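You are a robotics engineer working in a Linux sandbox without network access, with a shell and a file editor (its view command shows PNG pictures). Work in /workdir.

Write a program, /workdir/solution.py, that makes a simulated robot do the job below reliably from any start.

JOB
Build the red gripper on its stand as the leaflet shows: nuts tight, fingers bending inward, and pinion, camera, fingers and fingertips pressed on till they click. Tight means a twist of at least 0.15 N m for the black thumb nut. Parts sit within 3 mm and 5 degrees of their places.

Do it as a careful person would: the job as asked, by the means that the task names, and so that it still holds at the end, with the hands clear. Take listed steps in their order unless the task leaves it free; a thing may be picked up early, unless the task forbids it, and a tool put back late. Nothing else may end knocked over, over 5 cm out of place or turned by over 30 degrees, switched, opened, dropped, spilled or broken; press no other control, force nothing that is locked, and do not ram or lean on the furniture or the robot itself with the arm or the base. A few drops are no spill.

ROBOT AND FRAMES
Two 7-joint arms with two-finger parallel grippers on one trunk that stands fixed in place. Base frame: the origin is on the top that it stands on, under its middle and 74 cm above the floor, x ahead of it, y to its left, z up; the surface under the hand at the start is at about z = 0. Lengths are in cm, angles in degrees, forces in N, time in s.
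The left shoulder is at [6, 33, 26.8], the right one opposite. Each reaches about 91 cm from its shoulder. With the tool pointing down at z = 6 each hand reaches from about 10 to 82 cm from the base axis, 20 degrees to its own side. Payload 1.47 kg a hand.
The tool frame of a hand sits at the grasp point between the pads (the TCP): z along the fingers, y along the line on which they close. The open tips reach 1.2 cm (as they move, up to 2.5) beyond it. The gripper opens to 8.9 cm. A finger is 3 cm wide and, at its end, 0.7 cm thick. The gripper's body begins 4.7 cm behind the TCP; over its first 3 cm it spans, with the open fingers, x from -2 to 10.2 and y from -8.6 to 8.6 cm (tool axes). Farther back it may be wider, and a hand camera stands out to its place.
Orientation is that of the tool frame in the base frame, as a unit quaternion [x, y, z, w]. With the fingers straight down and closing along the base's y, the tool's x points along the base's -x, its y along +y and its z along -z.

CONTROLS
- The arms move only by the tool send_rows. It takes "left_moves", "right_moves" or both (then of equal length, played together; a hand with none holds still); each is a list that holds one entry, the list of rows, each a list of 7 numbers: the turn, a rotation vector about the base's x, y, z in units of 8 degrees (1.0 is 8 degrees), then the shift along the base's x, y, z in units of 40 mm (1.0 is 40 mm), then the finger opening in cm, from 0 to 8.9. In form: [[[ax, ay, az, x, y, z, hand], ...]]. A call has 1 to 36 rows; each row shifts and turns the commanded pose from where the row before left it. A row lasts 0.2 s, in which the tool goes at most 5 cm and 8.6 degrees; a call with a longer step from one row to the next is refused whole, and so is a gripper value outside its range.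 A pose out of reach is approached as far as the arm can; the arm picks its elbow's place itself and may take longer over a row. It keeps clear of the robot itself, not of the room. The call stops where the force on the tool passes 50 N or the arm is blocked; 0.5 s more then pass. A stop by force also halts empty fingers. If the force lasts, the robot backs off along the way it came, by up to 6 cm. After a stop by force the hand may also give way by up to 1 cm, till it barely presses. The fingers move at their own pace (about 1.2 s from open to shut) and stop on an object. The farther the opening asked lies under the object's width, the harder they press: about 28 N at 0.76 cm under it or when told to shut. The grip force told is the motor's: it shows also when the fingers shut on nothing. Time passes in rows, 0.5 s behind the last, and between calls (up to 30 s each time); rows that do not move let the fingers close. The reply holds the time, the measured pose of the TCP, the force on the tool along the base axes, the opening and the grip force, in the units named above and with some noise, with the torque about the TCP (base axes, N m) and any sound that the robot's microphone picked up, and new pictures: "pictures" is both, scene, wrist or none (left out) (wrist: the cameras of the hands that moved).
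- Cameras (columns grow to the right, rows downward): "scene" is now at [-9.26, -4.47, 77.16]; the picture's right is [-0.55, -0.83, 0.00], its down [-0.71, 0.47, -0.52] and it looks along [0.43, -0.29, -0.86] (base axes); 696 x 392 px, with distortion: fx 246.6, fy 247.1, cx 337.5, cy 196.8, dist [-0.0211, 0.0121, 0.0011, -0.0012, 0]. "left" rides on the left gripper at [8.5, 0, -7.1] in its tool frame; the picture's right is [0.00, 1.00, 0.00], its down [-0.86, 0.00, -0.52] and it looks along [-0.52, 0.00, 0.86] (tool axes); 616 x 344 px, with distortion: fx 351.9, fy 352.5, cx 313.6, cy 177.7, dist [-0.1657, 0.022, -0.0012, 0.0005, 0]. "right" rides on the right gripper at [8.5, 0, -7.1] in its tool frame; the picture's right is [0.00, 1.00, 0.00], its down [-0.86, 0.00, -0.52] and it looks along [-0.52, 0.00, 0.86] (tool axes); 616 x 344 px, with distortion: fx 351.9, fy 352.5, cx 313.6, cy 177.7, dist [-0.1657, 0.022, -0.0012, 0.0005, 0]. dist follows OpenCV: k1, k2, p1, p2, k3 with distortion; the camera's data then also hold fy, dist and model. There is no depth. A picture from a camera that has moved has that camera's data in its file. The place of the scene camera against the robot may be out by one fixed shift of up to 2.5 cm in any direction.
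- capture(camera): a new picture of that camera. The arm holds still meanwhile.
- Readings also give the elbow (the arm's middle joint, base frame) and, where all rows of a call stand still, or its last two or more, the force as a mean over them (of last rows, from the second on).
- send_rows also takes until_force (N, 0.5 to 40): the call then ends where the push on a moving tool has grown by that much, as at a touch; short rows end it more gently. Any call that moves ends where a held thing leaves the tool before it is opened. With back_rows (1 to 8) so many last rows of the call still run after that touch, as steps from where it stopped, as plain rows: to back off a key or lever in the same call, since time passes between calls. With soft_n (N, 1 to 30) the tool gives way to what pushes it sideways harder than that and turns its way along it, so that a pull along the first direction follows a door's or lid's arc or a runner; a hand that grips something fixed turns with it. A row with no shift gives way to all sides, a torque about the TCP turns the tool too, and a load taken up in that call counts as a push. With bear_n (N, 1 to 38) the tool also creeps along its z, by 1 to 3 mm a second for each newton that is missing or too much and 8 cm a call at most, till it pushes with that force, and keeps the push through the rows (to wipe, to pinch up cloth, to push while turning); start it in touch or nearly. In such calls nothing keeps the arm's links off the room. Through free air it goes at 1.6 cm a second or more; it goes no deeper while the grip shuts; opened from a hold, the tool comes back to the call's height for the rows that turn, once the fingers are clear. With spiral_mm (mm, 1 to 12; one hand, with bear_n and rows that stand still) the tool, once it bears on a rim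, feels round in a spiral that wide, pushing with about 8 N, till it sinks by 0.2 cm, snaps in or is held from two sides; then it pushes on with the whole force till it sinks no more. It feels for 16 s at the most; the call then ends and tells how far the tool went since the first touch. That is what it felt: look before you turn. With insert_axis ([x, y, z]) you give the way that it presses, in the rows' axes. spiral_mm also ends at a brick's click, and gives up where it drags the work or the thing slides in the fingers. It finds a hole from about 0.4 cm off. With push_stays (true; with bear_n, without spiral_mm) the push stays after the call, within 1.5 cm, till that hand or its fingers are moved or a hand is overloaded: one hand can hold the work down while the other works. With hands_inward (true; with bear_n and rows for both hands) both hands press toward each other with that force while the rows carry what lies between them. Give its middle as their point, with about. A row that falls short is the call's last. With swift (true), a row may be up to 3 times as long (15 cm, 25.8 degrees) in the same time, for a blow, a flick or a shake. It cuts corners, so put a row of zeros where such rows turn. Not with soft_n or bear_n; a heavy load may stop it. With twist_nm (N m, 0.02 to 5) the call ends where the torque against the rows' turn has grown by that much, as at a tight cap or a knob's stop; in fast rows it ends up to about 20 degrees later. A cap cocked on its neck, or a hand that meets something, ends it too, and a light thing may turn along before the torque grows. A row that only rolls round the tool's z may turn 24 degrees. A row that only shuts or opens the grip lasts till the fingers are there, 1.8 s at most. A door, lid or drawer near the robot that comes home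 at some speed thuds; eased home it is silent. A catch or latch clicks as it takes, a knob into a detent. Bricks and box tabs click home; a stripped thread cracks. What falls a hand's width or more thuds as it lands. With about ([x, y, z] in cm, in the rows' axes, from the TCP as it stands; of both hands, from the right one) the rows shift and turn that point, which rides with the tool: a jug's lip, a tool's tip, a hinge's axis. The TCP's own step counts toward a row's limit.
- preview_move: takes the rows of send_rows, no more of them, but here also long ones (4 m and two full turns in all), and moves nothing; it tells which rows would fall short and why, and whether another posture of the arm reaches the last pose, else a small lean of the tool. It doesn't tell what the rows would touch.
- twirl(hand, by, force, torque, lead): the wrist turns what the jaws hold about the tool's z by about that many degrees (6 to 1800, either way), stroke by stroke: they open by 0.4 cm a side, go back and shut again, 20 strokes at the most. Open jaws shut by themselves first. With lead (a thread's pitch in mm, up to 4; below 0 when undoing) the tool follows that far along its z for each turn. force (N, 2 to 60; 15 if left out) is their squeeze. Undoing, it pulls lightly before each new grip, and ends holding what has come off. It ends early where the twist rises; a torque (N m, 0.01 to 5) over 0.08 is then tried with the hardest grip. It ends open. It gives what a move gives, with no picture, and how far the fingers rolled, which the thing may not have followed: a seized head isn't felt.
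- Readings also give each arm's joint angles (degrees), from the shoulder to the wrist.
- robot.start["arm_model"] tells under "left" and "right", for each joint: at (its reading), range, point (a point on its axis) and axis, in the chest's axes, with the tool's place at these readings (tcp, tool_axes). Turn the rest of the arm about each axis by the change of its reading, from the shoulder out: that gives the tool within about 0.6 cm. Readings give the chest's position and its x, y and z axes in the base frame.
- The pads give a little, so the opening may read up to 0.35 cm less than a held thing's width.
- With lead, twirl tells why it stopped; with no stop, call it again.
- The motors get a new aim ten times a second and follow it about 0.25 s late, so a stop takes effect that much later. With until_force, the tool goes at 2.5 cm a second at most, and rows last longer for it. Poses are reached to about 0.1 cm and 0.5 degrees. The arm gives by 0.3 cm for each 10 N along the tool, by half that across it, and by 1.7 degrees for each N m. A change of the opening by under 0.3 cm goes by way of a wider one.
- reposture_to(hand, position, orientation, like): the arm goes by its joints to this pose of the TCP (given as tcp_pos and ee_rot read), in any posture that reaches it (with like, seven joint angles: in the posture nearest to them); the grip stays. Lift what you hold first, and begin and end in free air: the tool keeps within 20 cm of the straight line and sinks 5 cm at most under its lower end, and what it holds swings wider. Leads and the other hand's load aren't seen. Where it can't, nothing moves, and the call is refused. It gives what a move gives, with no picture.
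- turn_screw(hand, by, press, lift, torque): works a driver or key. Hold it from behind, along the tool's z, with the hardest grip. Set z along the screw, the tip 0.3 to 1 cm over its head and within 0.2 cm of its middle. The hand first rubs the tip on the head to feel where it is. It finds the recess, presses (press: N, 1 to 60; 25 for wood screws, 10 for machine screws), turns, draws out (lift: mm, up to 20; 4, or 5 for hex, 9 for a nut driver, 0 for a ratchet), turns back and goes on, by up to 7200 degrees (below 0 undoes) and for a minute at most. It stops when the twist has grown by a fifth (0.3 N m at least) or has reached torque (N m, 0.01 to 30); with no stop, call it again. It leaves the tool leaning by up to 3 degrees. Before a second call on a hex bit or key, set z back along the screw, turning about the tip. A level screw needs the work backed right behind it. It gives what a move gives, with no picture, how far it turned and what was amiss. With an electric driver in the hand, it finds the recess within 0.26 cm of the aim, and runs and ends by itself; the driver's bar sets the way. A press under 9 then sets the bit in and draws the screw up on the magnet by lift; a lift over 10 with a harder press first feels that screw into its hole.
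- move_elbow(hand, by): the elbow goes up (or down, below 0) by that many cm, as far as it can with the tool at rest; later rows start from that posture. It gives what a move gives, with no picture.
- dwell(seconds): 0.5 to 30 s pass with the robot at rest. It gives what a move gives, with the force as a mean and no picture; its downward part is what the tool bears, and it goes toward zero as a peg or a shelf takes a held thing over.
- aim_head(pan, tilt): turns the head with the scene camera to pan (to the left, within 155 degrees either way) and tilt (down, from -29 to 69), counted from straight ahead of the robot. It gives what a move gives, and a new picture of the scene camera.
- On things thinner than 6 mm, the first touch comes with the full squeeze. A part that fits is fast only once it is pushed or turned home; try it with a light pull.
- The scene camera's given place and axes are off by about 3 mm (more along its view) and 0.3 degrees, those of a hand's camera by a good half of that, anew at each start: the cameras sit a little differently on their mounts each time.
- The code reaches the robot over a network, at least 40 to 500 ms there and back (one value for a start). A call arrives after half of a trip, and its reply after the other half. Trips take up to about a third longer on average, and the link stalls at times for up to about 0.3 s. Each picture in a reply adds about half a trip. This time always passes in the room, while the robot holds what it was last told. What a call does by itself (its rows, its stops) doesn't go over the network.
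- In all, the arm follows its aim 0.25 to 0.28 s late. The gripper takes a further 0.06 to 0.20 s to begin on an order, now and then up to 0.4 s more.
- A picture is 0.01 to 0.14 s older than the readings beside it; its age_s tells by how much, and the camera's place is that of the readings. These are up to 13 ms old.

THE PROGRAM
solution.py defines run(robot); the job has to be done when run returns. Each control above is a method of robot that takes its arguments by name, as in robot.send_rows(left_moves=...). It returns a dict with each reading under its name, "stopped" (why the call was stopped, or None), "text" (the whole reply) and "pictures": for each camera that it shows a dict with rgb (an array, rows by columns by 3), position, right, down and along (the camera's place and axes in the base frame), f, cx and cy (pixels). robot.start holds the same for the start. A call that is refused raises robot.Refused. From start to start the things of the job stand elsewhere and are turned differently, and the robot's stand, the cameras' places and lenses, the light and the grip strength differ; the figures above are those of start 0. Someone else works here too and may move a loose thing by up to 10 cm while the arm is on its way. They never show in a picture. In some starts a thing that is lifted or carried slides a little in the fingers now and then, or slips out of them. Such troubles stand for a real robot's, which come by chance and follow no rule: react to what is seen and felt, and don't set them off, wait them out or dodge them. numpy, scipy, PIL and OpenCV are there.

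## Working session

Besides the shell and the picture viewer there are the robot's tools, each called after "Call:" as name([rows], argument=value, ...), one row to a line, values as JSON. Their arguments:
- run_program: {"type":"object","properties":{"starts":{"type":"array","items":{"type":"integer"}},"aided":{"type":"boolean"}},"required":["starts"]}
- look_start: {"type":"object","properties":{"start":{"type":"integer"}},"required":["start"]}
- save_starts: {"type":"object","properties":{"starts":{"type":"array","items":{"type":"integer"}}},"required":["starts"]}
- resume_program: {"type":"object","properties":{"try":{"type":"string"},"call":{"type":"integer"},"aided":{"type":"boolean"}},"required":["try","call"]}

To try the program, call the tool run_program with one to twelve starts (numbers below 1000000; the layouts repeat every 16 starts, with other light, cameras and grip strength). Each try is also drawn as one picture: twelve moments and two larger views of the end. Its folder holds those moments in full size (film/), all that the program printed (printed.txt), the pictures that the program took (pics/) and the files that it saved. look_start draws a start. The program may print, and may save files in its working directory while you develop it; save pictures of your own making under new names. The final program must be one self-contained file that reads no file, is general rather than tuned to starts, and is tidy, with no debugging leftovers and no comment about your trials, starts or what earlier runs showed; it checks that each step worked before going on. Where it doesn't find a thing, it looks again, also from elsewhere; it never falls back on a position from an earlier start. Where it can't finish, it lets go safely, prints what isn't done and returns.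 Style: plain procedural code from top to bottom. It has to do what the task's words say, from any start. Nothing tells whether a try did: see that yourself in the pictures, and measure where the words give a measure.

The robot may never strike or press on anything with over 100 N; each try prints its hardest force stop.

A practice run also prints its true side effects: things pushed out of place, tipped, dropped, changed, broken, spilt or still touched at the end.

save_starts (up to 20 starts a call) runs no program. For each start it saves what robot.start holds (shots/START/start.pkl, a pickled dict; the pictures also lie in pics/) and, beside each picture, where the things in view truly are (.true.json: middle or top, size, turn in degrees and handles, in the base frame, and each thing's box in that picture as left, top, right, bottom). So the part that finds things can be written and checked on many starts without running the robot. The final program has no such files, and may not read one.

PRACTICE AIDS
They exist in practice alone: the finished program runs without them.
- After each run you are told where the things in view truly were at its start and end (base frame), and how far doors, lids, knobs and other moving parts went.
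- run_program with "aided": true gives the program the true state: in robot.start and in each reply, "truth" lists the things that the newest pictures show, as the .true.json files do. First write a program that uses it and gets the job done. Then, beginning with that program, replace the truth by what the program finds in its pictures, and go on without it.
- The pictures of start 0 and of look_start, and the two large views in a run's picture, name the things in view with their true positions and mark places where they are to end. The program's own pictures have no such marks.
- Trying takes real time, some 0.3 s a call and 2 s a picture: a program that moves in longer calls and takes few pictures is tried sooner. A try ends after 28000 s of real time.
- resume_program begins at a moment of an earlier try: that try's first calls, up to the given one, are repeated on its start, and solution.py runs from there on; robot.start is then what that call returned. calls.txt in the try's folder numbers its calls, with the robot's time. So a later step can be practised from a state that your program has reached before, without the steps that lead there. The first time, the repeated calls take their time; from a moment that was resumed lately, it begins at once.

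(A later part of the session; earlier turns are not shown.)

```bash
cd /workdir && cat src/65_work.py
```

```text
# ---------------------------------------------------------------- measuring against the stand

def built_blockers(w, skip=None):
    return [(SHAPES[thing["kind"]]["planes"], thing["pose"]) for thing in w.things if thing.get("built") and thing is not skip]


def shift_built(w, drift):
    """Moves the stand's known place, and all that is on it, to where this arm's camera has it."""
    drift = nudge(drift[:3, 3], turn_between(np.eye(4), drift))
    for thing in [thing for thing in w.things if thing.get("built") or thing.get("perched")]:
        thing["pose"] = drift @ thing["pose"]
        add_thing(w, thing)


def stack_top(w):
    return max(solid["high"][2] for thing in w.things if thing.get("built") for solid in thing["obstacles"])


def look_from(w, stance):
    """A picture from this stance with the fingers wide open, or None if the arm can't get there."""
    hand = stance["hand"]
    if not travel(w, hand, stance["pose"], stance["angles"]):
        return None
    if w.grip[hand] < WIDE:
        set_grip(w, hand, WIDE)
    return dict(look(w, hand), stance=stance)


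def stand_views(w, hand):
    """Pictures of the stand from above, with the wrist rolled to three sides."""
    grips = [dict(pose=w.stand["pose"] @ frame(0, 0, stack_top(w) + 8, yaw) @ DOWN, width=WIDE, cost=0) for yaw in range(0, 360, 30)]
    options = stances(w, hand, grips, rise=0, slack=0)
    rolls = () if not options else (-115, 0, 115) if joints(w, hand)[6] < 0 else (115, 0, -115)
    chosen = [min(options, key=lambda stance: abs(stance["angles"][6] - roll) + 10 * stance["cost"]) for roll in rolls]
    return [view for view in (look_from(w, stance) for stance in chosen) if view]


def calibrate(w, hand, views):
    """Finds how the hand's camera really sits, from its pictures of the stand; and which way round a bare stand is."""
    scenes, fits = [(view, STAND, built_blockers(w, w.stand)) for view in views], []
    for turn in (0,) if len(built_things(w)) > 1 else (0, 180):
        pose = w.stand["pose"] @ frame(yaw=turn)
        place = lambda n, k: inverse(views[k]["told"] @ nudge(n[:3], n[3:6])) @ pose @ frame(n[6], n[7], 0, n[8])
        fits.append((pose, *fit(scenes, place, np.zeros(9), [0.1] * 6 + [0.5] * 3, (12, 8, 5, 3, 2, 1.5, 1.5))))
    pose, numbers, support = max(fits, key=lambda found: found[2])
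    log("calibrate", hand, len(views), numbers, [found[2] for found in fits], w.stand["pose"][:3, 3])
    if len(views) > 1 and support > 0.4:
        w.correction[hand], w.stand["pose"] = nudge(numbers[:3], numbers[3:6]), pose
        w.calibrated.add(hand)
        shift_built(w, pose @ frame(numbers[6], numbers[7], 0, numbers[8]) @ inverse(pose))


def sight_stand(w, view):
    """Takes the stand's place from this view; False if the view doesn't bear it out."""
    blockers, pose = built_blockers(w, w.stand), w.stand["pose"]
    if w.held:
        blockers.append((SHAPES[w.held["kind"]]["planes"], view["tool"] @ w.held["in_hand"]))
    level = frame(*pose[:2, 3], 0, yaw_of(pose))
    placed = lambda n: level @ nudge(n[:3], n[3:])
    numbers, support = fit([(view, STAND, blockers)], lambda n, k: inverse(view["pose"]) @ placed(n), np.zeros(6),
                           [0.2, 0.2, 0.02, 0.02, 0.02, 0.2], (6, 4, 2, 1.5, 1.5))
    log("  stand", placed(numbers)[:3, 3], numbers, support)
    if support > 0.35:
        shift_built(w, placed(numbers) @ inverse(pose))
    return support > 0.35


def sight_built(w, view, thing, spread, model=None):
    """Fits a part on the stand, with this much play along and about its own axes; returns the numbers and their support."""
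    blockers, pose = built_blockers(w, thing), thing["pose"]
    if w.held:
        blockers.append((SHAPES[w.held["kind"]]["planes"], view["tool"] @ w.held["in_hand"]))
    scene, place = (view, model or SHAPES[thing["kind"]], blockers), lambda n, k: inverse(view["pose"]) @ pose @ frame(*n)
    alongs = (0, -0.2, 0.2, -0.4, 0.4) if thing["kind"] in SLIDING else (0, -0.13, 0.13) if model else (0,)
    guesses = [np.array([along, aside, 0, 0.0]) for along in alongs for aside in (alongs if model else (0,))]
    numbers, support = max((fit([scene], place, guess, spread) for guess in guesses), key=lambda pair: pair[1] - 0.2 * abs(pair[0][0]))
    log("  built", thing["kind"], numbers, support)
    return numbers, support


def sight_load(w, view, spread, guess=np.zeros(6)):
    """Fits the held part; spread tells how far it may have moved along and about the base's axes as the hand has them."""
    pose = view["tool"] @ w.held["in_hand"]
    pivot = frame(*carry(pose, w.held["point"]), np.degrees(np.arctan2(-view["tool"][0, 1], view["tool"][1, 1])))
    placed = lambda n: pivot @ nudge(n[:3], n[3:]) @ inverse(pivot) @ pose
    numbers, support = fit([(view, SHAPES[w.held["kind"]], built_blockers(w))], lambda n, k: inverse(view["pose"]) @ placed(n),
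                           guess, spread, (9, 6, 4, 3, 2, 1.5, 1.5))
    return inverse(view["tool"]) @ placed(numbers), numbers, support


def fix_load(w, view):
    """Notes exactly where the part is between the fingers, if this view shows it."""
    in_hand, _, support = sight_load(w, view, [0.3, 0.1, 1e-4, 1e-4, 1e-4, 1e-4 if w.held["kind"] in ROUND else 2])
    log("  load", w.held["kind"], _, support)
    if support > 0.28:
        w.held.update(in_hand=in_hand, fixed=True)


def load_moved(w, view, step):
    """Whether the held part has slid or turned in the fingers; if so, notes how it lies in them now."""
    if not w.held["fixed"]:
        fix_load(w, view)
    numbers, support = sight_load(w, view, [0.3, 1e-3, 1e-3, 1e-3, 1e-3, 1e-3])[1:]
    log("  load", w.held["kind"], numbers, support)
    slid = abs(numbers[0]) > 0.22 + 0.05 * step["slides"]
    if not slid and support > 0.32:
        return False
    pitches = np.arange(-48, 49, 4 if w.held["width"] > 4.5 else 12)
    fits = [sight_load(w, view, [0.3, 1e-3, 0.15, 1e-3, 5, 1e-3], np.array([along, 0, up, 0, pitch, 0]))
            for along, up, pitch in product((0, -0.5, 0.5), (0, -0.5), pitches)]
    in_hand, numbers, best = max(fits, key=lambda found: found[2] - 0.001 * abs(found[1][4]) - 0.05 * norm(found[1][:3]))
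    log("SLID", slid, numbers, best)
    if not slid and best < max(0.35, support + 0.15 + 0.05 * step["slides"]):
        return False
    w.held.update(in_hand=in_hand, slid=w.held["slid"] + 1, turned=w.held["turned"] + numbers[4])
    step["slides"] += 1
    return True


# ---------------------------------------------------------------- picking up and setting down

def holding(w):
    """Whether a part is still between the fingers; where one has slipped out, notes the place."""
    if w.held and opening_of(w, w.held["hand"]) < w.held["opening"] - 0.4:
        log("LOST", w.held["kind"], tool(w, w.held["hand"])[:3, 3])
        kind, start, end = w.held["kind"], w.held["origin"], tool(w, w.held["hand"])[:3, 3]
        w.hints += [(kind, place * [1, 1, 0]) for place in np.linspace(end, start, 1 + int(norm((end - start)[:2]) / 9 + 0.5))[::-1]]
        w.dropped.add(kind)
        w.missing.append(kind)
        w.held, w.looked = None, []
    return w.held is not None


def open_for(w, stance):
    opening = min(WIDE, stance["width"] + stance["slack"] + 2 * np.clip(stance["room"] - 0.25, 0, 0.6))
    if not -0.4 < w.grip[stance["hand"]] - opening < 0.1:
        set_grip(w, stance["hand"], opening)


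def hover(w, stance):
    hand = stance["hand"]
    use_arm(w, hand)
    if hand not in w.calibrated or len(w.before) < 2:
        views = stand_views(w, hand)
        w.before = views if len(w.before) < 2 else w.before
        if hand not in w.calibrated:
            calibrate(w, hand, views)
    if not step_clear(w, hand, stance["width"] + 2):
        step_out(w, hand)
    open_for(w, stance)
    return travel(w, hand, stance["top"], stance["top_angles"])


def descend(w, stance, beyond=0.0, force=5):
    """Down along the stance's way in, till it is there or touches something; returns how far short it has stopped."""
    hand, top = stance["hand"], stance["top"]
    if norm(w.aim[hand][:3, 3] - top[:3, 3]) > 0.7 or norm(turn_between(w.aim[hand], top)) > 4:
        glide(w, hand, top)
    distances = [*np.linspace(stance["rise"], 0.9, int(min(stance["rise"] * 2, 26)))[1:], 0.5, 0.25, 0.08, 0]
    distances += list(np.arange(-0.1, -beyond, -0.1))
    play(w, hand, [backed(stance["pose"], distance, stance["plumb"]) for distance in distances], until_force=force)
    log("  down", bool(w.read["stopped"]), tool(w, hand)[:3, 3] - stance["pose"][:3, 3])
    return norm((tool(w, hand) - stance["pose"])[:3, 3])


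def withdraw(w, stance):
    """Back along the stance's way in, from where the hand is."""
    hand = stance["hand"]
    left = max(1.0, norm(stance["top"][:3, 3] - w.aim[hand][:3, 3]))
    play(w, hand, [backed(w.aim[hand], share * left, stance["plumb"]) for share in eased(left, 1.6)])


def grasp(w, thing, stance, home):
    """From above the part: goes down, grips it and, unless it is home already, lifts it. False if it isn't in the hand then."""
    hand, width, kind = stance["hand"], stance["width"], thing["kind"]
    open_for(w, stance)
    if descend(w, stance) < 0.45:
        opening = w.grip[hand]
        set_grip(w, hand, max(0, width - 1.5))
        log("  grip", opening_of(w, hand), w.read[hand + "_grasp_force"], w.read[hand + "_wrist_force"])
        if -0.45 < opening_of(w, hand) - width < 0.3:
            view = look(w, hand)
            moved, point = view["tool"] @ inverse(stance["pose"]), carry(thing["pose"], stance["point"])
            gripped = frame(*carry(moved, point)[:2], 0, yaw_of(moved)) @ frame(*-point[:2]) @ thing["pose"]
            w.held = dict(kind=kind, hand=hand, width=width, opening=opening_of(w, hand), point=stance["point"], origin=point,
                          in_hand=inverse(view["tool"]) @ gripped, fixed=False, slid=0, turned=0)
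            fix_load(w, view)
            forget(w, thing)
        else:
            set_grip(w, hand, opening)
    if w.held and home:
        w.held["home"] = stance
        return True
    if w.held and on_stand(w, thing):
        glide(w, hand, raised(w.aim[hand], stance["rise"]), 0.5, until_force=15)
        if not holding(w) or not w.read["stopped"]:
            return holding(w)
        set_grip(w, hand, opening)
        w.held = None
    if not w.held:
        w.shunned.append((hand, stance["top_angles"]))
        if thing.get("perched"):
            lose(w, thing)
    withdraw(w, stance)
    return holding(w)


def let_go(w, stance):
    hand = stance["hand"]
    set_grip(w, hand, w.held["opening"] + np.clip(0.45 + 2 * (stance["room"] - 0.1), 0.55, 1.1))
    w.held = None
    withdraw(w, stance)


def free_spots(w, hand):
    """Places on the bench with much room around them that are handy for this arm."""
    cells = GRID[::4, ::4].reshape(-1, 3)
    room = cv2.distanceTransform(np.uint8(w.ground < 0), cv2.DIST_L2, 5)[::4, ::4].ravel() / 2 + 2
    for height in (0.5, 9):
        room = np.minimum(room, gaps(np.c_[cells + [0, 0, height], np.zeros(len(cells))][:, None], surroundings(w), 11.0))
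    far = {side: norm(cells[:, :2] - SHOULDERS[side]) for side in OTHER}
    score = (room - 0.05 * norm(cells - w.stand["pose"][:3, 3]) - 0.3 * np.maximum(0, np.abs(far[hand] - 42) - 14)
             - 0.05 * np.maximum(0, far[OTHER[hand]] - 60) - 99 * ~on_bench(w, cells, 8)
             - 2 * (np.abs(carry(inverse(w.bench), cells)[:, 1] - w.stripe) < 4))
    for _ in range(6):
        spot = cells[score.argmax()]
        if room[score.argmax()] > 0.5 * np.ptp(SHAPES[w.held["kind"]]["corners"], axis=0).max() + 1.5:
            yield spot, score.max()
        score[norm(cells - spot) < 8] = -999


def set_down(w, step):
    """Puts the held part on the bench, as upright as may be, where it is easy to take again.

    A part that has to tip as it is let go is looked for afresh."""
    hand, kind, in_hand = w.held["hand"], w.held["kind"], w.held["in_hand"]
    way = setting(kind, in_hand, w.held["width"]) or setting(kind, in_hand, w.held["width"], 1.5)
    if way is None:
        return False
    rest, grip = way[:2]
    places = [(frame(*spot[:2], 0, yaw) @ frame(*-middle_of(kind, rest)[:2]), score)
              for spot, score in free_spots(w, hand) for yaw in range(0, 360, 30)]
    options = stances(w, hand, [dict(pose=place @ grip, width=w.held["width"], cost=-score / 2, part=place @ rest)
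                                for place, score in places], plumb=0.9)[:16:2]
    for stance in options:
        again = plan_pick(w, step, dict(kind=kind, pose=stance["part"]))
        stance["total"] = stance["cost"] + (again["total"] if again else 99)
        if again and (again["direct"] or again["tilt"] < tilt_of(rest) - 30):
            stance["total"] -= 20
            break
    for stance in sorted(options, key=lambda stance: stance.get("total", 99))[:4]:
        log("set down", kind, stance["part"][:3, 3], tilt_of(rest), way[2], stance["angles"], stance["cost"], stance.get("total"))
        if holding(w) and travel(w, hand, stance["top"], stance["top_angles"]) and holding(w):
            if load_moved(w, look(w, hand), step):
                return set_down(w, step)
            if descend(w, stance, 0.45) < 1.2 and holding(w):
                let_go(w, stance)
                step.update(moves=step["moves"] + 1, laid=stance["pose"] @ in_hand if kind == "pinion" else stance["part"])
                part = add_thing(w, dict(kind=kind, pose=stance["part"], score=1.3, scores={kind: 1.3}, merit=0.9, sharpness=0))
                if way[2] > tilt_of(rest) + 5:
                    w.dropped.add(kind)
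                    lose(w, part)
                w.refuted = [thing for thing in w.refuted if apart(thing, part) > 5]
                return True
            withdraw(w, stance)
    return False


def doubt(thing):
    thing.update(score=thing["score"] - 0.3, merit=thing["merit"] - 0.5)


def lies_home(step, thing):
    """Whether a dropped part has fallen into its own place."""
    if not thing.get("perched") or thing["kind"] != step["kind"] or "base" not in step:
        return False
    offset = inverse(goal_of(step)) @ thing["pose"]
    return (tilt_of(offset) < 7 and norm(offset[:2, 3]) < 0.25 and offset[2, 3] < step["depth"] - 0.2
            and abs(wrap(yaw_of(offset), period_of(step["kind"]))) < 6)


def sight_perched(w, view, thing):
    """Corrects the place of a dropped part by a view from above it; False if the view doesn't bear it out."""
    sight_stand(w, view)
    pose, support = fit_standing([view], SHAPES[thing["kind"]], thing["pose"], built_blockers(w), (0.15, 0.15, 1), (5, 3, 2, 1.5))
    log("  perched", (pose - thing["pose"])[:2, 3], support)
    if support > 0.35:
        thing["pose"] = pose
        add_thing(w, thing)
    return support > 0.25


def pick_up(w, step, thing, stance):
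    """Looks at the part from above it and takes it in about this stance; returns the exact one, or None if that failed."""
< truncated lines 297-353 >
...       set_down(w, errand)
            return stance is not None
    return False


def fetch(w, step):
    """Finds a part for this step and takes it in a grip with which it can be put in."""
    kind, tried = step["kind"], np.zeros((0, 2))
    for _ in range(50):
        if w.missing or not candidates(w, kind):
            look_for(w, w.missing.pop() if w.missing else kind)
        if not candidates(w, kind) and w.favoured != kind:
            think_again(w, kind)
        if w.held or step["moves"] > 15 or not candidates(w, kind):
            return False
        thing = candidates(w, kind)[0]
        if kind in w.dropped and not thing.get("inspected") and (thing.get("perched") or kind in END_MARKS or tilt_of(thing["pose"]) > 8):
            inspect(w, step, thing)
            continue
        thing["pose"] = same_end_up(kind, thing["pose"], step.get("laid", np.eye(4)))
        stance, tried = plan_pick(w, step, thing), np.vstack([tried, thing["pose"][:2, 3]])
        stubborn = (norm(tried - tried[-1]) < 1.5).sum() % 4 == 0
        if (stubborn or not stance) and thing["sharpness"] > 11 and thing["score"] > 0.95 and make_room(w, step, thing):
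            continue
        if not stance:
            log("no pick", kind, thing["pose"][:2, 3])
            doubt(thing)
            continue
        stance = pick_up(w, step, thing, stance)
        if stance and (stance["direct"] or not set_down(w, step)) and holding(w):
            return True
    return False


# ---------------------------------------------------------------- putting in

def seat_for(w, step, pose):
    """The tool's pose when the held part is in its place, with the part turned as little as may be from this pose."""
    goal = goal_of(step)
    turn = yaw_of(pose) - yaw_of(goal)
    return goal @ frame(yaw=turn - wrap(turn, period_of(step["kind"]))) @ inverse(w.held["in_hand"])


def bring(w, step):
    """Carries the held part to above its place; returns the stance, or None."""
    hand, kind = w.held["hand"], step["kind"]
    yaws = range(0, 360, 15 if kind in ROUND else 180 if kind in TWO_WAY else 360)
    grips = [dict(pose=goal_of(step) @ frame(z=0.15, yaw=yaw) @ inverse(w.held["in_hand"]), width=w.held["width"]) for yaw in yaws]
    for grip in grips:
        eye = (grip["pose"] @ MOUNT)[:2, 3]
        grip["cost"] = -(w.stand["pose"][:2, 3] - grip["pose"][:2, 3]) @ (grip["pose"][:2, 3] - eye) / 150
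    rise = stack_top(w) + 2.5 - goal_of(step)[2, 3]
    for stance in (stances(w, hand, grips, rise=rise, slack=0.7) or stances(w, hand, grips, rise=rise, slack=0.3))[:4]:
        log("bring", stance["top"][:3, 3], stance["angles"], stance["cost"], stance["room"])
        if travel(w, hand, stance["top"], stance["top_angles"]):
            return stance
        if not holding(w):
            return None
    for costs in step["costs"].values() if not w.held["slid"] else ():
        costs.update({key: cost + 8 for key, cost in costs.items() if key[0] == hand})
    return None


def sight_seat(w, step, bases=()):
    """The tool's pose with the held part in its place, from one picture of both; None if the part has slid or slipped out."""
    if not holding(w):
        return None
    view = look(w, w.held["hand"])
    sight_stand(w, view)
    for base in bases:
        spread = [0.12, 0.08, 1e-4, 1e-4 if base["kind"] in ("servo", "pinion") else 0.3]
        numbers, support = sight_built(w, view, base, spread, GUIDES.get(base["kind"]))
        if support > 0.35:
            base["pose"] = base["pose"] @ frame(*numbers)
    return None if load_moved(w, view, step) else seat_for(w, step, view["tool"] @ w.held["in_hand"])


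def line_up(w, step):
    """Sets the held part just over its place; returns the tool's pose for that place, or None."""
    seat = sight_seat(w, step, [base for base in (step["base"], step.get("beside")) if base and base is not w.stand])
    if seat is None:
        return None
    hand, goal = w.held["hand"], raised(seat, step["depth"] + 0.5)
    if not jump(w, hand, goal, postures(w, hand, goal, seed=joints(w, hand))[0][0]):
        glide(w, hand, goal, 1.0, until_force=5)
    return sight_seat(w, step)


def sink(w, step, seat, height, force):
    """From this height over the seat straight down, slowly at the rim and the bottom, till the push has grown by force.

    Returns how high over the seat the part has stopped."""
    hand, heights = w.held["hand"], [height, height]
    while heights[-1] > -0.3 - force / 25 and len(heights) < 36:
        at_rim = heights[-1] > step["depth"] - 0.25
        heights.append(heights[-1] - (0.05 if at_rim and force < 3 else 0.1 if at_rim or heights[-1] < 0.9 else 0.4))
    play(w, hand, [raised(seat, height) for height in heights], until_force=force)
    log("  sink", force, tool(w, hand)[:3, 3] - seat[:3, 3], w.read[hand + "_wrist_force"], w.read[hand + "_torque"], bool(w.read["stopped"]), w.heard)
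    return tool(w, hand)[2, 3] - seat[2, 3]


def push_on(w, step, left, force):
    """Goes on down from where the part is, this high over its seat, with more force."""
    return sink(w, step, raised(tool(w, w.held["hand"]), -left), left, force)


def lower_in(w, step, seat):
    """Lowers the held part into its place, feeling for the way in; returns how high over the seat it has stopped."""
    hand, depth, kind = w.held["hand"], step["depth"], step["kind"]
    if kind == "slider":
        for aside in (0, -0.04, 0.04, 0, -0.08, 0.08, -0.12, 0.12):
            left = sink(w, step, nudge(aside * goal_of(step)[:3, 1]) @ seat, depth + 0.25, 2)
            if left < depth - 0.2 or not holding(w):
                return push_on(w, step, left, 6) if left > 0.2 and holding(w) else left
    left = sink(w, step, seat, depth + 0.4, 4)
    if left > step["slack"] and holding(w) and "snap" not in w.heard:
        play(w, hand, [w.aim[hand]] * 2, bear_n=10, spiral_mm=3, insert_axis=[0, 0, -1])
        left = tool(w, hand)[2, 3] - seat[2, 3]
        log("  spiral", tool(w, hand)[:3, 3] - seat[:3, 3], w.heard, extra(w.read)[0])
    if kind in CLICKING and left <= step["slack"] and holding(w) and "snap" not in w.heard:
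        left = push_on(w, step, left, 12)
    return left


def insert(w, step):
    """Lines the held part up and lowers it into its place. False if it has slid or slipped out, or won't go in."""
    for _ in range(2):
        seat = line_up(w, step)
        if seat is None:
            return False
        hand, w.heard = w.held["hand"], ""
        left = lower_in(w, step, seat)
        if left <= (0.12 if step["kind"] in POCKETED else step["slack"]) or "snap" in w.heard or not holding(w):
            return holding(w)
        if load_moved(w, look(w, hand), step):
            pose = tool(w, hand) @ w.held["in_hand"]
            return tilt_of(pose) < 4 and norm((pose - goal_of(step))[:3, 3]) < step["slack"]
        if left <= step["slack"]:
            return True
        glide(w, hand, raised(w.aim[hand], step["depth"] + 2.5 - left), 1.0)
    return False


def push_home(w, step):
    """Pushes a part that has fallen into its place the rest of the way; False if it won't go."""
    hand = w.held["hand"]
    left = (tool(w, hand) - seat_for(w, step, tool(w, hand) @ w.held["in_hand"]))[2, 3]
    left = push_on(w, step, max(left, 0), 12 if step["kind"] in CLICKING else 4)
    return (left <= step["slack"] or "snap" in w.heard) and holding(w)


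def on_axis(in_hand):
    """Whether a roll of the wrist would turn the held part about its own axis."""
    return norm(in_hand[:2, 3]) < 0.18 and norm(in_hand[:2, 2]) < 0.05


def screw_on(w, step):
    """Turns the nut down till it is tight; False if the twist never rose far enough.

    The pads begin to slip at about the first of the twists, so the later, smaller ones only have to confirm it."""
    hand, rolled = w.held["hand"], 0
    level = seat_for(w, step, tool(w, hand) @ w.held["in_hand"])[2, 3]
    for torque in NUT_TORQUES:
        reply = order(w, "twirl", hand=hand, by=1800, force=15, torque=torque, lead=0.8)
        log("  twirl", tool(w, hand)[:3, 3], level, extra(reply))
        w.aim[hand], w.grip[hand], reason = tool(w, hand), opening_of(w, hand), reply["stopped"] or ""
        twists = [torque] if "torque asked" in reason else re.findall(r"([\d.]+) N m", reason)
        rolled += reply.get("fingers rolled", 0)
        if rolled > 1500 and any(float(twist) >= min(NUT_TORQUES) for twist in twists):
            return True
        if abs(w.aim[hand][2, 3] - level) > 0.35 and w.grip[hand] > w.held["width"] + 0.4:
            glide(w, hand, raised(w.aim[hand], level + 0.1 - w.aim[hand][2, 3]), 0.5, until_force=5)
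    return False


def astray(w, step, pose):
    """The shift along the rails by which a part at this pose lies off its place."""
    rails = w.stand["pose"][:3, 0]
    return rails * (rails @ (pose - place_of(step))[:3, 3])


def slide_home(w, step):
    """Slides the held part, with the slider that it is fixed to, along the rails to its place."""
    hand = w.held["hand"]
    off = lambda: astray(w, step, tool(w, hand) @ w.held["in_hand"])
    for _ in range(4):
        log("  astray", off(), w.read[hand + "_wrist_force"])
        if norm(off()) < 0.08:
            break
        glide(w, hand, nudge(-off()) @ w.aim[hand], 0.1, until_force=10)
    shift, base = off() - astray(w, step, goal_of(step)), step["base"]
    while base["kind"] in SLIDING:
        base["pose"] = nudge(shift) @ base["pose"]
        base = add_thing(w, base)["base"]


def press_home(w, step, hand):
    """Presses on the top of a mounted part with the shut fingers."""
    corners = SHAPES[step["kind"]]["corners"]
    top = carry(step["pose"], corners[corners[:, 2] > corners[:, 2].max() - 0.01].mean(0))
    grips = [dict(pose=frame(*top, yaw) @ DOWN @ nudge(turn=(0, lean, 0)) @ frame(1.4 * np.sign(lean), 0, -tip_reach(0)),
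                  width=0, cost=abs(lean) / 5) for yaw in range(0, 360, 30) for lean in (0, 15, -15)]
    for stance in stances(w, hand, grips, step, rise=4, slack=0)[:3]:
        set_grip(w, hand, 0)
        if travel(w, hand, stance["top"], stance["top_angles"]):
            descend(w, stance, 0.85, 20)
            log("  pressed", w.heard)
            withdraw(w, stance)
            return


def seated(w, step, hand):
    """Whether a picture shows the part in its place; notes exactly where it is."""
    view = look(w, hand)
    step.update(pose=goal_of(step), built=True)
    add_thing(w, step)
    sight_stand(w, view)
    numbers, support = sight_built(w, view, step, [0.1, 0.1, 1e-4, 1e-4 if step["kind"] in ROUND else 1])
    if support > 0.4:
        step["pose"] = step["pose"] @ frame(*numbers)
    return support > (0.5 if step["kind"] in ("deck", "slider", "cover") else 0.25)


def askew(w, views, step):
    """Whether these views fit the part clearly better when it is tilted, too high or turned round than when it is in its place."""
    kind, views = step["kind"], [steadied(w, view) for view in views]
    if kind == "servo" and turned_round(views, step["pose"], built_blockers(w, step)):
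        return True
    corners, fits = SHAPES[kind]["corners"], []
    for turn in [(0, 0, 0)] + [tilt * axis for tilt in (-28, -14, 14, 28) for axis in np.eye(3)[:2]]:
        tilted = nudge((0, 0, 0.7 * corners[:, 2].max()), turn) @ frame(z=-0.7 * corners[:, 2].max())
        fits.append(fit_freely(w, views, kind, step["pose"] @ raised(tilted, -carry(tilted, corners)[:, 2].min()), step, 15, 14))
    pose, best = max(fits, key=lambda pair: pair[1])
    level = fit_freely(w, views, kind, step["pose"], step, 1e-3, 4)[1]
    log("  askew?", kind, level, best, tilt_of(pose), (middle_of(kind, pose) - middle_of(kind, step["pose"]))[2])
    return best > level + 0.15 and (tilt_of(pose) > 7 or (middle_of(kind, pose) - middle_of(kind, step["pose"]))[2] > 0.4)


def take_again(w, step, stance, held):
    """Takes hold of a part on the stand again, in the grip that brought it; False if the hand can't get there."""
    hand = stance["hand"]
    shift = nudge((step["pose"] - stance["pose"] @ held["in_hand"])[:3, 3] * [1, 1, 0])
    stance.update(pose=shift @ stance["pose"], top=shift @ stance["top"])
    open_for(w, stance)
    if not travel(w, hand, stance["top"], stance["top_angles"]):
        return False
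    if descend(w, stance) > 0.6:
        withdraw(w, stance)
        return False
    set_grip(w, hand, max(0, held["width"] - 1.5))
    lies = inverse(tool(w, hand)) @ step["pose"]
    w.held = dict(held, in_hand=nudge((lies - held["in_hand"])[:3, 3] * [1, 0, 1]) @ held["in_hand"])
    return True


def fasten(w, step, stance):
    """Tightens or presses home the part that the hand has put in, lets go and looks at it; False if it had to come off.

    A pinion that has been dropped and then doesn't click is taken to be upside down."""
    hand, kind, held = stance["hand"], step["kind"], w.held
    tight = kind == "nut" and screw_on(w, step)
    if kind in SLIDING[1:] and "snap" in w.heard:
        slide_home(w, step)
    let_go(w, stance)
    in_place = seated(w, step, hand) and not (kind in POCKETED and askew(w, stand_views(w, hand), step))
    if kind in CLICKING and "snap" not in w.heard:
        press_home(w, step, hand)
        in_place = seated(w, step, hand)
    for _ in range(3):
        if kind == "fingertip" and in_place and norm(astray(w, step, step["pose"])) > 0.17 and take_again(w, step, stance, held):
            log("  again")
            slide_home(w, step)
            let_go(w, stance)
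            in_place = seated(w, step, hand)
    step["fast"] = tight if kind == "nut" else "snap" in w.heard if kind in CLICKING else in_place
    log("  fastened", step["fast"], in_place)
    if step["fast"] or in_place and kind not in CLICKING or step["removals"] > 3 or not take_again(w, step, stance, held):
        return True
    if kind == "pinion" and kind in w.dropped:
        w.held["in_hand"] = turned_over(kind, w.held["in_hand"])
    step.update(built=False, removals=step["removals"] + 1)
    forget(w, step)
    return False


def mount(w, step):
    """Does one step of the leaflet, over again where the part slides, slips out or won't go in."""
    for _ in range(14):
        if not holding(w) and not fetch(w, step):
            return False
        slid, home = w.held["slid"], w.held.pop("home", None)
        stance = home or bring(w, step)
        if stance and (push_home(w, step) if home else insert(w, step)) and fasten(w, step, stance):
            return True
        if stance and norm((tool(w, stance["hand"]) - stance["top"])[:2, 3]) < 2:
            withdraw(w, dict(stance, top=raised(stance["top"], 2)))
        usable = holding(w) and slid < w.held["slid"] < 3 and (step["kind"] != "nut" or on_axis(w.held["in_hand"]))
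        if usable and abs(w.held["turned"]) < 8:
            continue
        if holding(w) and not set_down(w, step) and holding(w) and not usable:
            return False
    return False
```

```bash
cd /workdir && echo "== 258"; awk '$1>=536' runs/040_start258/log.txt | cut -c1-260 | head -60; echo; cat runs/040_start258/printed.txt | tail -5; sed -n 295,356p src/65_work.py
```

```text
== 258
536 #261   stand [29.368 12.067  0.019] [-0.    -0.001  0.019 -0.003  0.    -0.075] 0.560
536 #261   built pinion [ 0.012  0.041  0.    -0.   ] 0.521
536 #261   fastened True True
536 #261 === STEP 8 slider cpu 79.672
536 #261 fetch slider left [20.426 36.427] 0.000 1.184 (0 180 -15 0 0) [ 49   2 -35 159 162 -31 151] True 17.314 0.886
557 #272   seen (([20.372 36.335] 1.157 0.716))
563 #273   down False [0.029 0.141 0.048]
564 #274   grip 1.210 27.400 (0.800 0.400 0.900)
564 #275   load slider [-0.072  0.007  0.     0.    -0.    -0.513] 0.446
567 #276 bring [29.38  15.418 16.235] [ 44 -15   0 153 -13  53 -37] 1.979 0.829
569 #278 REFUSED reposture_to it found no way there; nothing moved
569 #278 REFUSED reposture_to it found no way there; nothing moved
569 #278 REFUSED reposture_to it found no way there; nothing moved
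569 #278 REFUSED reposture_to it found no way there; nothing moved
569 #278 REFUSED reposture_to it found no way there; nothing moved
569 #277   no way left [ 54 -17 -26 153 115 -24 110] [ 45 -22   0 148 -12  64 -39] 3
572 #279 REFUSED reposture_to it found no way there; nothing moved
572 #279 REFUSED reposture_to it found no way there; nothing moved
572 #279 REFUSED reposture_to it found no way there; nothing moved
572 #279 REFUSED reposture_to it found no way there; nothing moved
572 #278 set down slider [59.35 37.75  0.  ] 0.000 0.000 [-10  30   0 110  21  45  65] -3.031 -10.248
572 #279 REFUSED reposture_to it found no way there; nothing moved
572 #279 REFUSED reposture_to it found no way there; nothing moved
572 #279 REFUSED reposture_to it found no way there; nothing moved
572 #279 REFUSED reposture_to it found no way there; nothing moved
572 #279 REFUSED reposture_to it found no way there; nothing moved
572 #279 REFUSED reposture_to it found no way there; nothing moved
572 #278   no way left [ 60 -23 -32 147 125 -33  95] [-12  23   0 107  18  54  67] 3
578 #280 REFUSED reposture_to it found no way there; nothing moved
580 #281 REFUSED reposture_to it found no way there; nothing moved
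580 #281 REFUSED reposture_to it found no way there; nothing moved
580 #281 REFUSED reposture_to it found no way there; nothing moved
580 #280 set down slider [60.562 37.726  0.   ] 0.000 0.000 [ -8  27   0 115  26  34  91] -2.901 None
580 #281 REFUSED reposture_to it found no way there; nothing moved
580 #281 REFUSED reposture_to it found no way there; nothing moved
580 #281 REFUSED reposture_to it found no way there; nothing moved
580 #281 REFUSED reposture_to it found no way there; nothing moved
580 #281 REFUSED reposture_to it found no way there; nothing moved
580 #280   no way left [ 35 -20 -23 136  97 -14  84] [-11  19   0 115  21  43  94] 3
583 #282 REFUSED reposture_to it found no way there; nothing moved
583 #282 REFUSED reposture_to it found no way there; nothing moved
583 #282 REFUSED reposture_to it found no way there; nothing moved
583 #282 REFUSED reposture_to it found no way there; nothing moved
583 #281 set down slider [57.726 39.438  0.   ] 0.000 0.000 [ -9  34   0 100   6  60  17] -2.743 None
583 #282 REFUSED reposture_to it found no way there; nothing moved
583 #282 REFUSED reposture_to it found no way there; nothing moved
583 #282 REFUSED reposture_to it found no way there; nothing moved
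583 #282 REFUSED reposture_to it found no way there; nothing moved
583 #282 REFUSED reposture_to it found no way there; nothing moved
583 #282 REFUSED reposture_to it found no way there; nothing moved
583 #281   no way left [ 49 -30 -32 133 111 -26  65] [-10  31   0  93   6  70  18] 3
587 #283 REFUSED reposture_to it found no way there; nothing moved
587 #283 REFUSED reposture_to it found no way there; nothing moved
587 #283 REFUSED reposture_to it found no way there; nothing moved
587 #283 REFUSED reposture_to it found no way there; nothing moved
587 #282 set down slider [62.274 40.562  0.   ] 0.000 0.000 [  -7   27    0  119  -17   21 -141] -2.808 None
587 #283 REFUSED reposture_to it found no way there; nothing moved
587 #283 REFUSED reposture_to it found no way there; nothing moved
587 #283 REFUSED reposture_to it found no way there; nothing moved
587 #283 REFUSED reposture_to it found no way there; nothing moved

Not done: these parts are not on the stand: slider, slider, cover, nut, nut, nut, nut, camera, finger, finger, fingertip, fingertip
def pick_up(w, step, thing, stance):
    """Looks at the part from above it and takes it in about this stance; returns the exact one, or None if that failed."""
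    hand, kind = stance["hand"], thing["kind"]
    log("fetch", kind, hand, thing["pose"][:2, 3], tilt_of(thing["pose"]), thing["score"], stance["key"], stance["angles"], stance["direct"], stance["total"], stance["room"])
    if not hover(w, stance):
        return None
    view = look(w, hand)
    if thing.get("perched") and not sight_perched(w, view, thing):
        w.shunned.append((hand, stance["top_angles"]))
        lose(w, thing)
        return None
    seen = [thing] if thing.get("perched") else [part for part in notice(w, view) if part["kind"] == kind and apart(part, thing) < 1.5]
    log("  seen", [(t["pose"][:2, 3], t.get("score"), t.get("support")) for t in seen])
    if not seen:
        doubt(thing)
        w.refuted.append(thing)
        w.shunned.append((hand, stance["top_angles"]))
        return None
    seen[0]["pose"] = same_end_up(kind, seen[0]["pose"], thing["pose"])
    exact = plan_pick(w, step, seen[0], stance)
    if exact and exact["total"] < stance["total"] + 4 and np.abs(exact["top_angles"] - joints(w, hand)).max() < 35:
        return exact if grasp(w, seen[0], exact, exact["direct"] and lies_home(step, seen[0])) else None
    if norm(seen[0]["pose"] - thing["pose"]).max() < 0.2:
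        w.shunned.append((hand, stance["top_angles"]))
    return None


def push_out(w, thing, stance):
    hand = stance["hand"]
    log("push", thing["kind"], hand, thing["pose"][:2, 3], stance["shove"], stance["pose"][:3, 2], stance["angles"], stance["room"])
    if hover(w, stance):
        set_grip(w, hand, 0)
        if descend(w, stance) < 0.45:
            glide(w, hand, nudge(stance["shove"]) @ stance["pose"], 0.4, until_force=5)
            log("  pushed", tool(w, hand)[:3, 3] - stance["pose"][:3, 3], w.read["stopped"])
            thing["pose"] = nudge(0.93 * (tool(w, hand) - stance["pose"])[:3, 3] * [1, 1, 0]) @ thing["pose"]
            add_thing(w, thing).update(merit=0.9, sharpness=0)
        else:
            w.shunned.append((hand, stance["top_angles"]))
        w.shunned.append((hand, stance["top_angles"]))
        withdraw(w, stance)


def make_room(w, step, thing):
    """For a part that can't be gripped where it lies: pushes it out, or puts a neighbour aside. False if neither would help."""
    things, distance = w.things, lambda other: norm(other["pose"][:2, 3] - thing["pose"][:2, 3])
    near = sorted([other for other in loose_things(w) if other["kind"] in PINCHES and 0 < distance(other) < 14], key=distance)
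    for tier, count in product(PUSH_TIERS, range(len(near) + 1)):
        w.things = [other for other in things if all(other is not gone for gone in near[:count])]
        stance = count and plan_pick(w, step, thing) or plan_push(w, step, thing, *tier)
        w.things = things
        if stance and not count:
            push_out(w, thing, stance)
            return True
        if stance:
            errand = dict(kind=near[count - 1]["kind"], costs={tier: {} for tier in range(len(TIERS))}, moves=0, slides=0)
            stance = plan_pick(w, errand, near[count - 1])
            if stance and pick_up(w, errand, near[count - 1], stance):
                set_down(w, errand)
            return stance is not None
    return False
```

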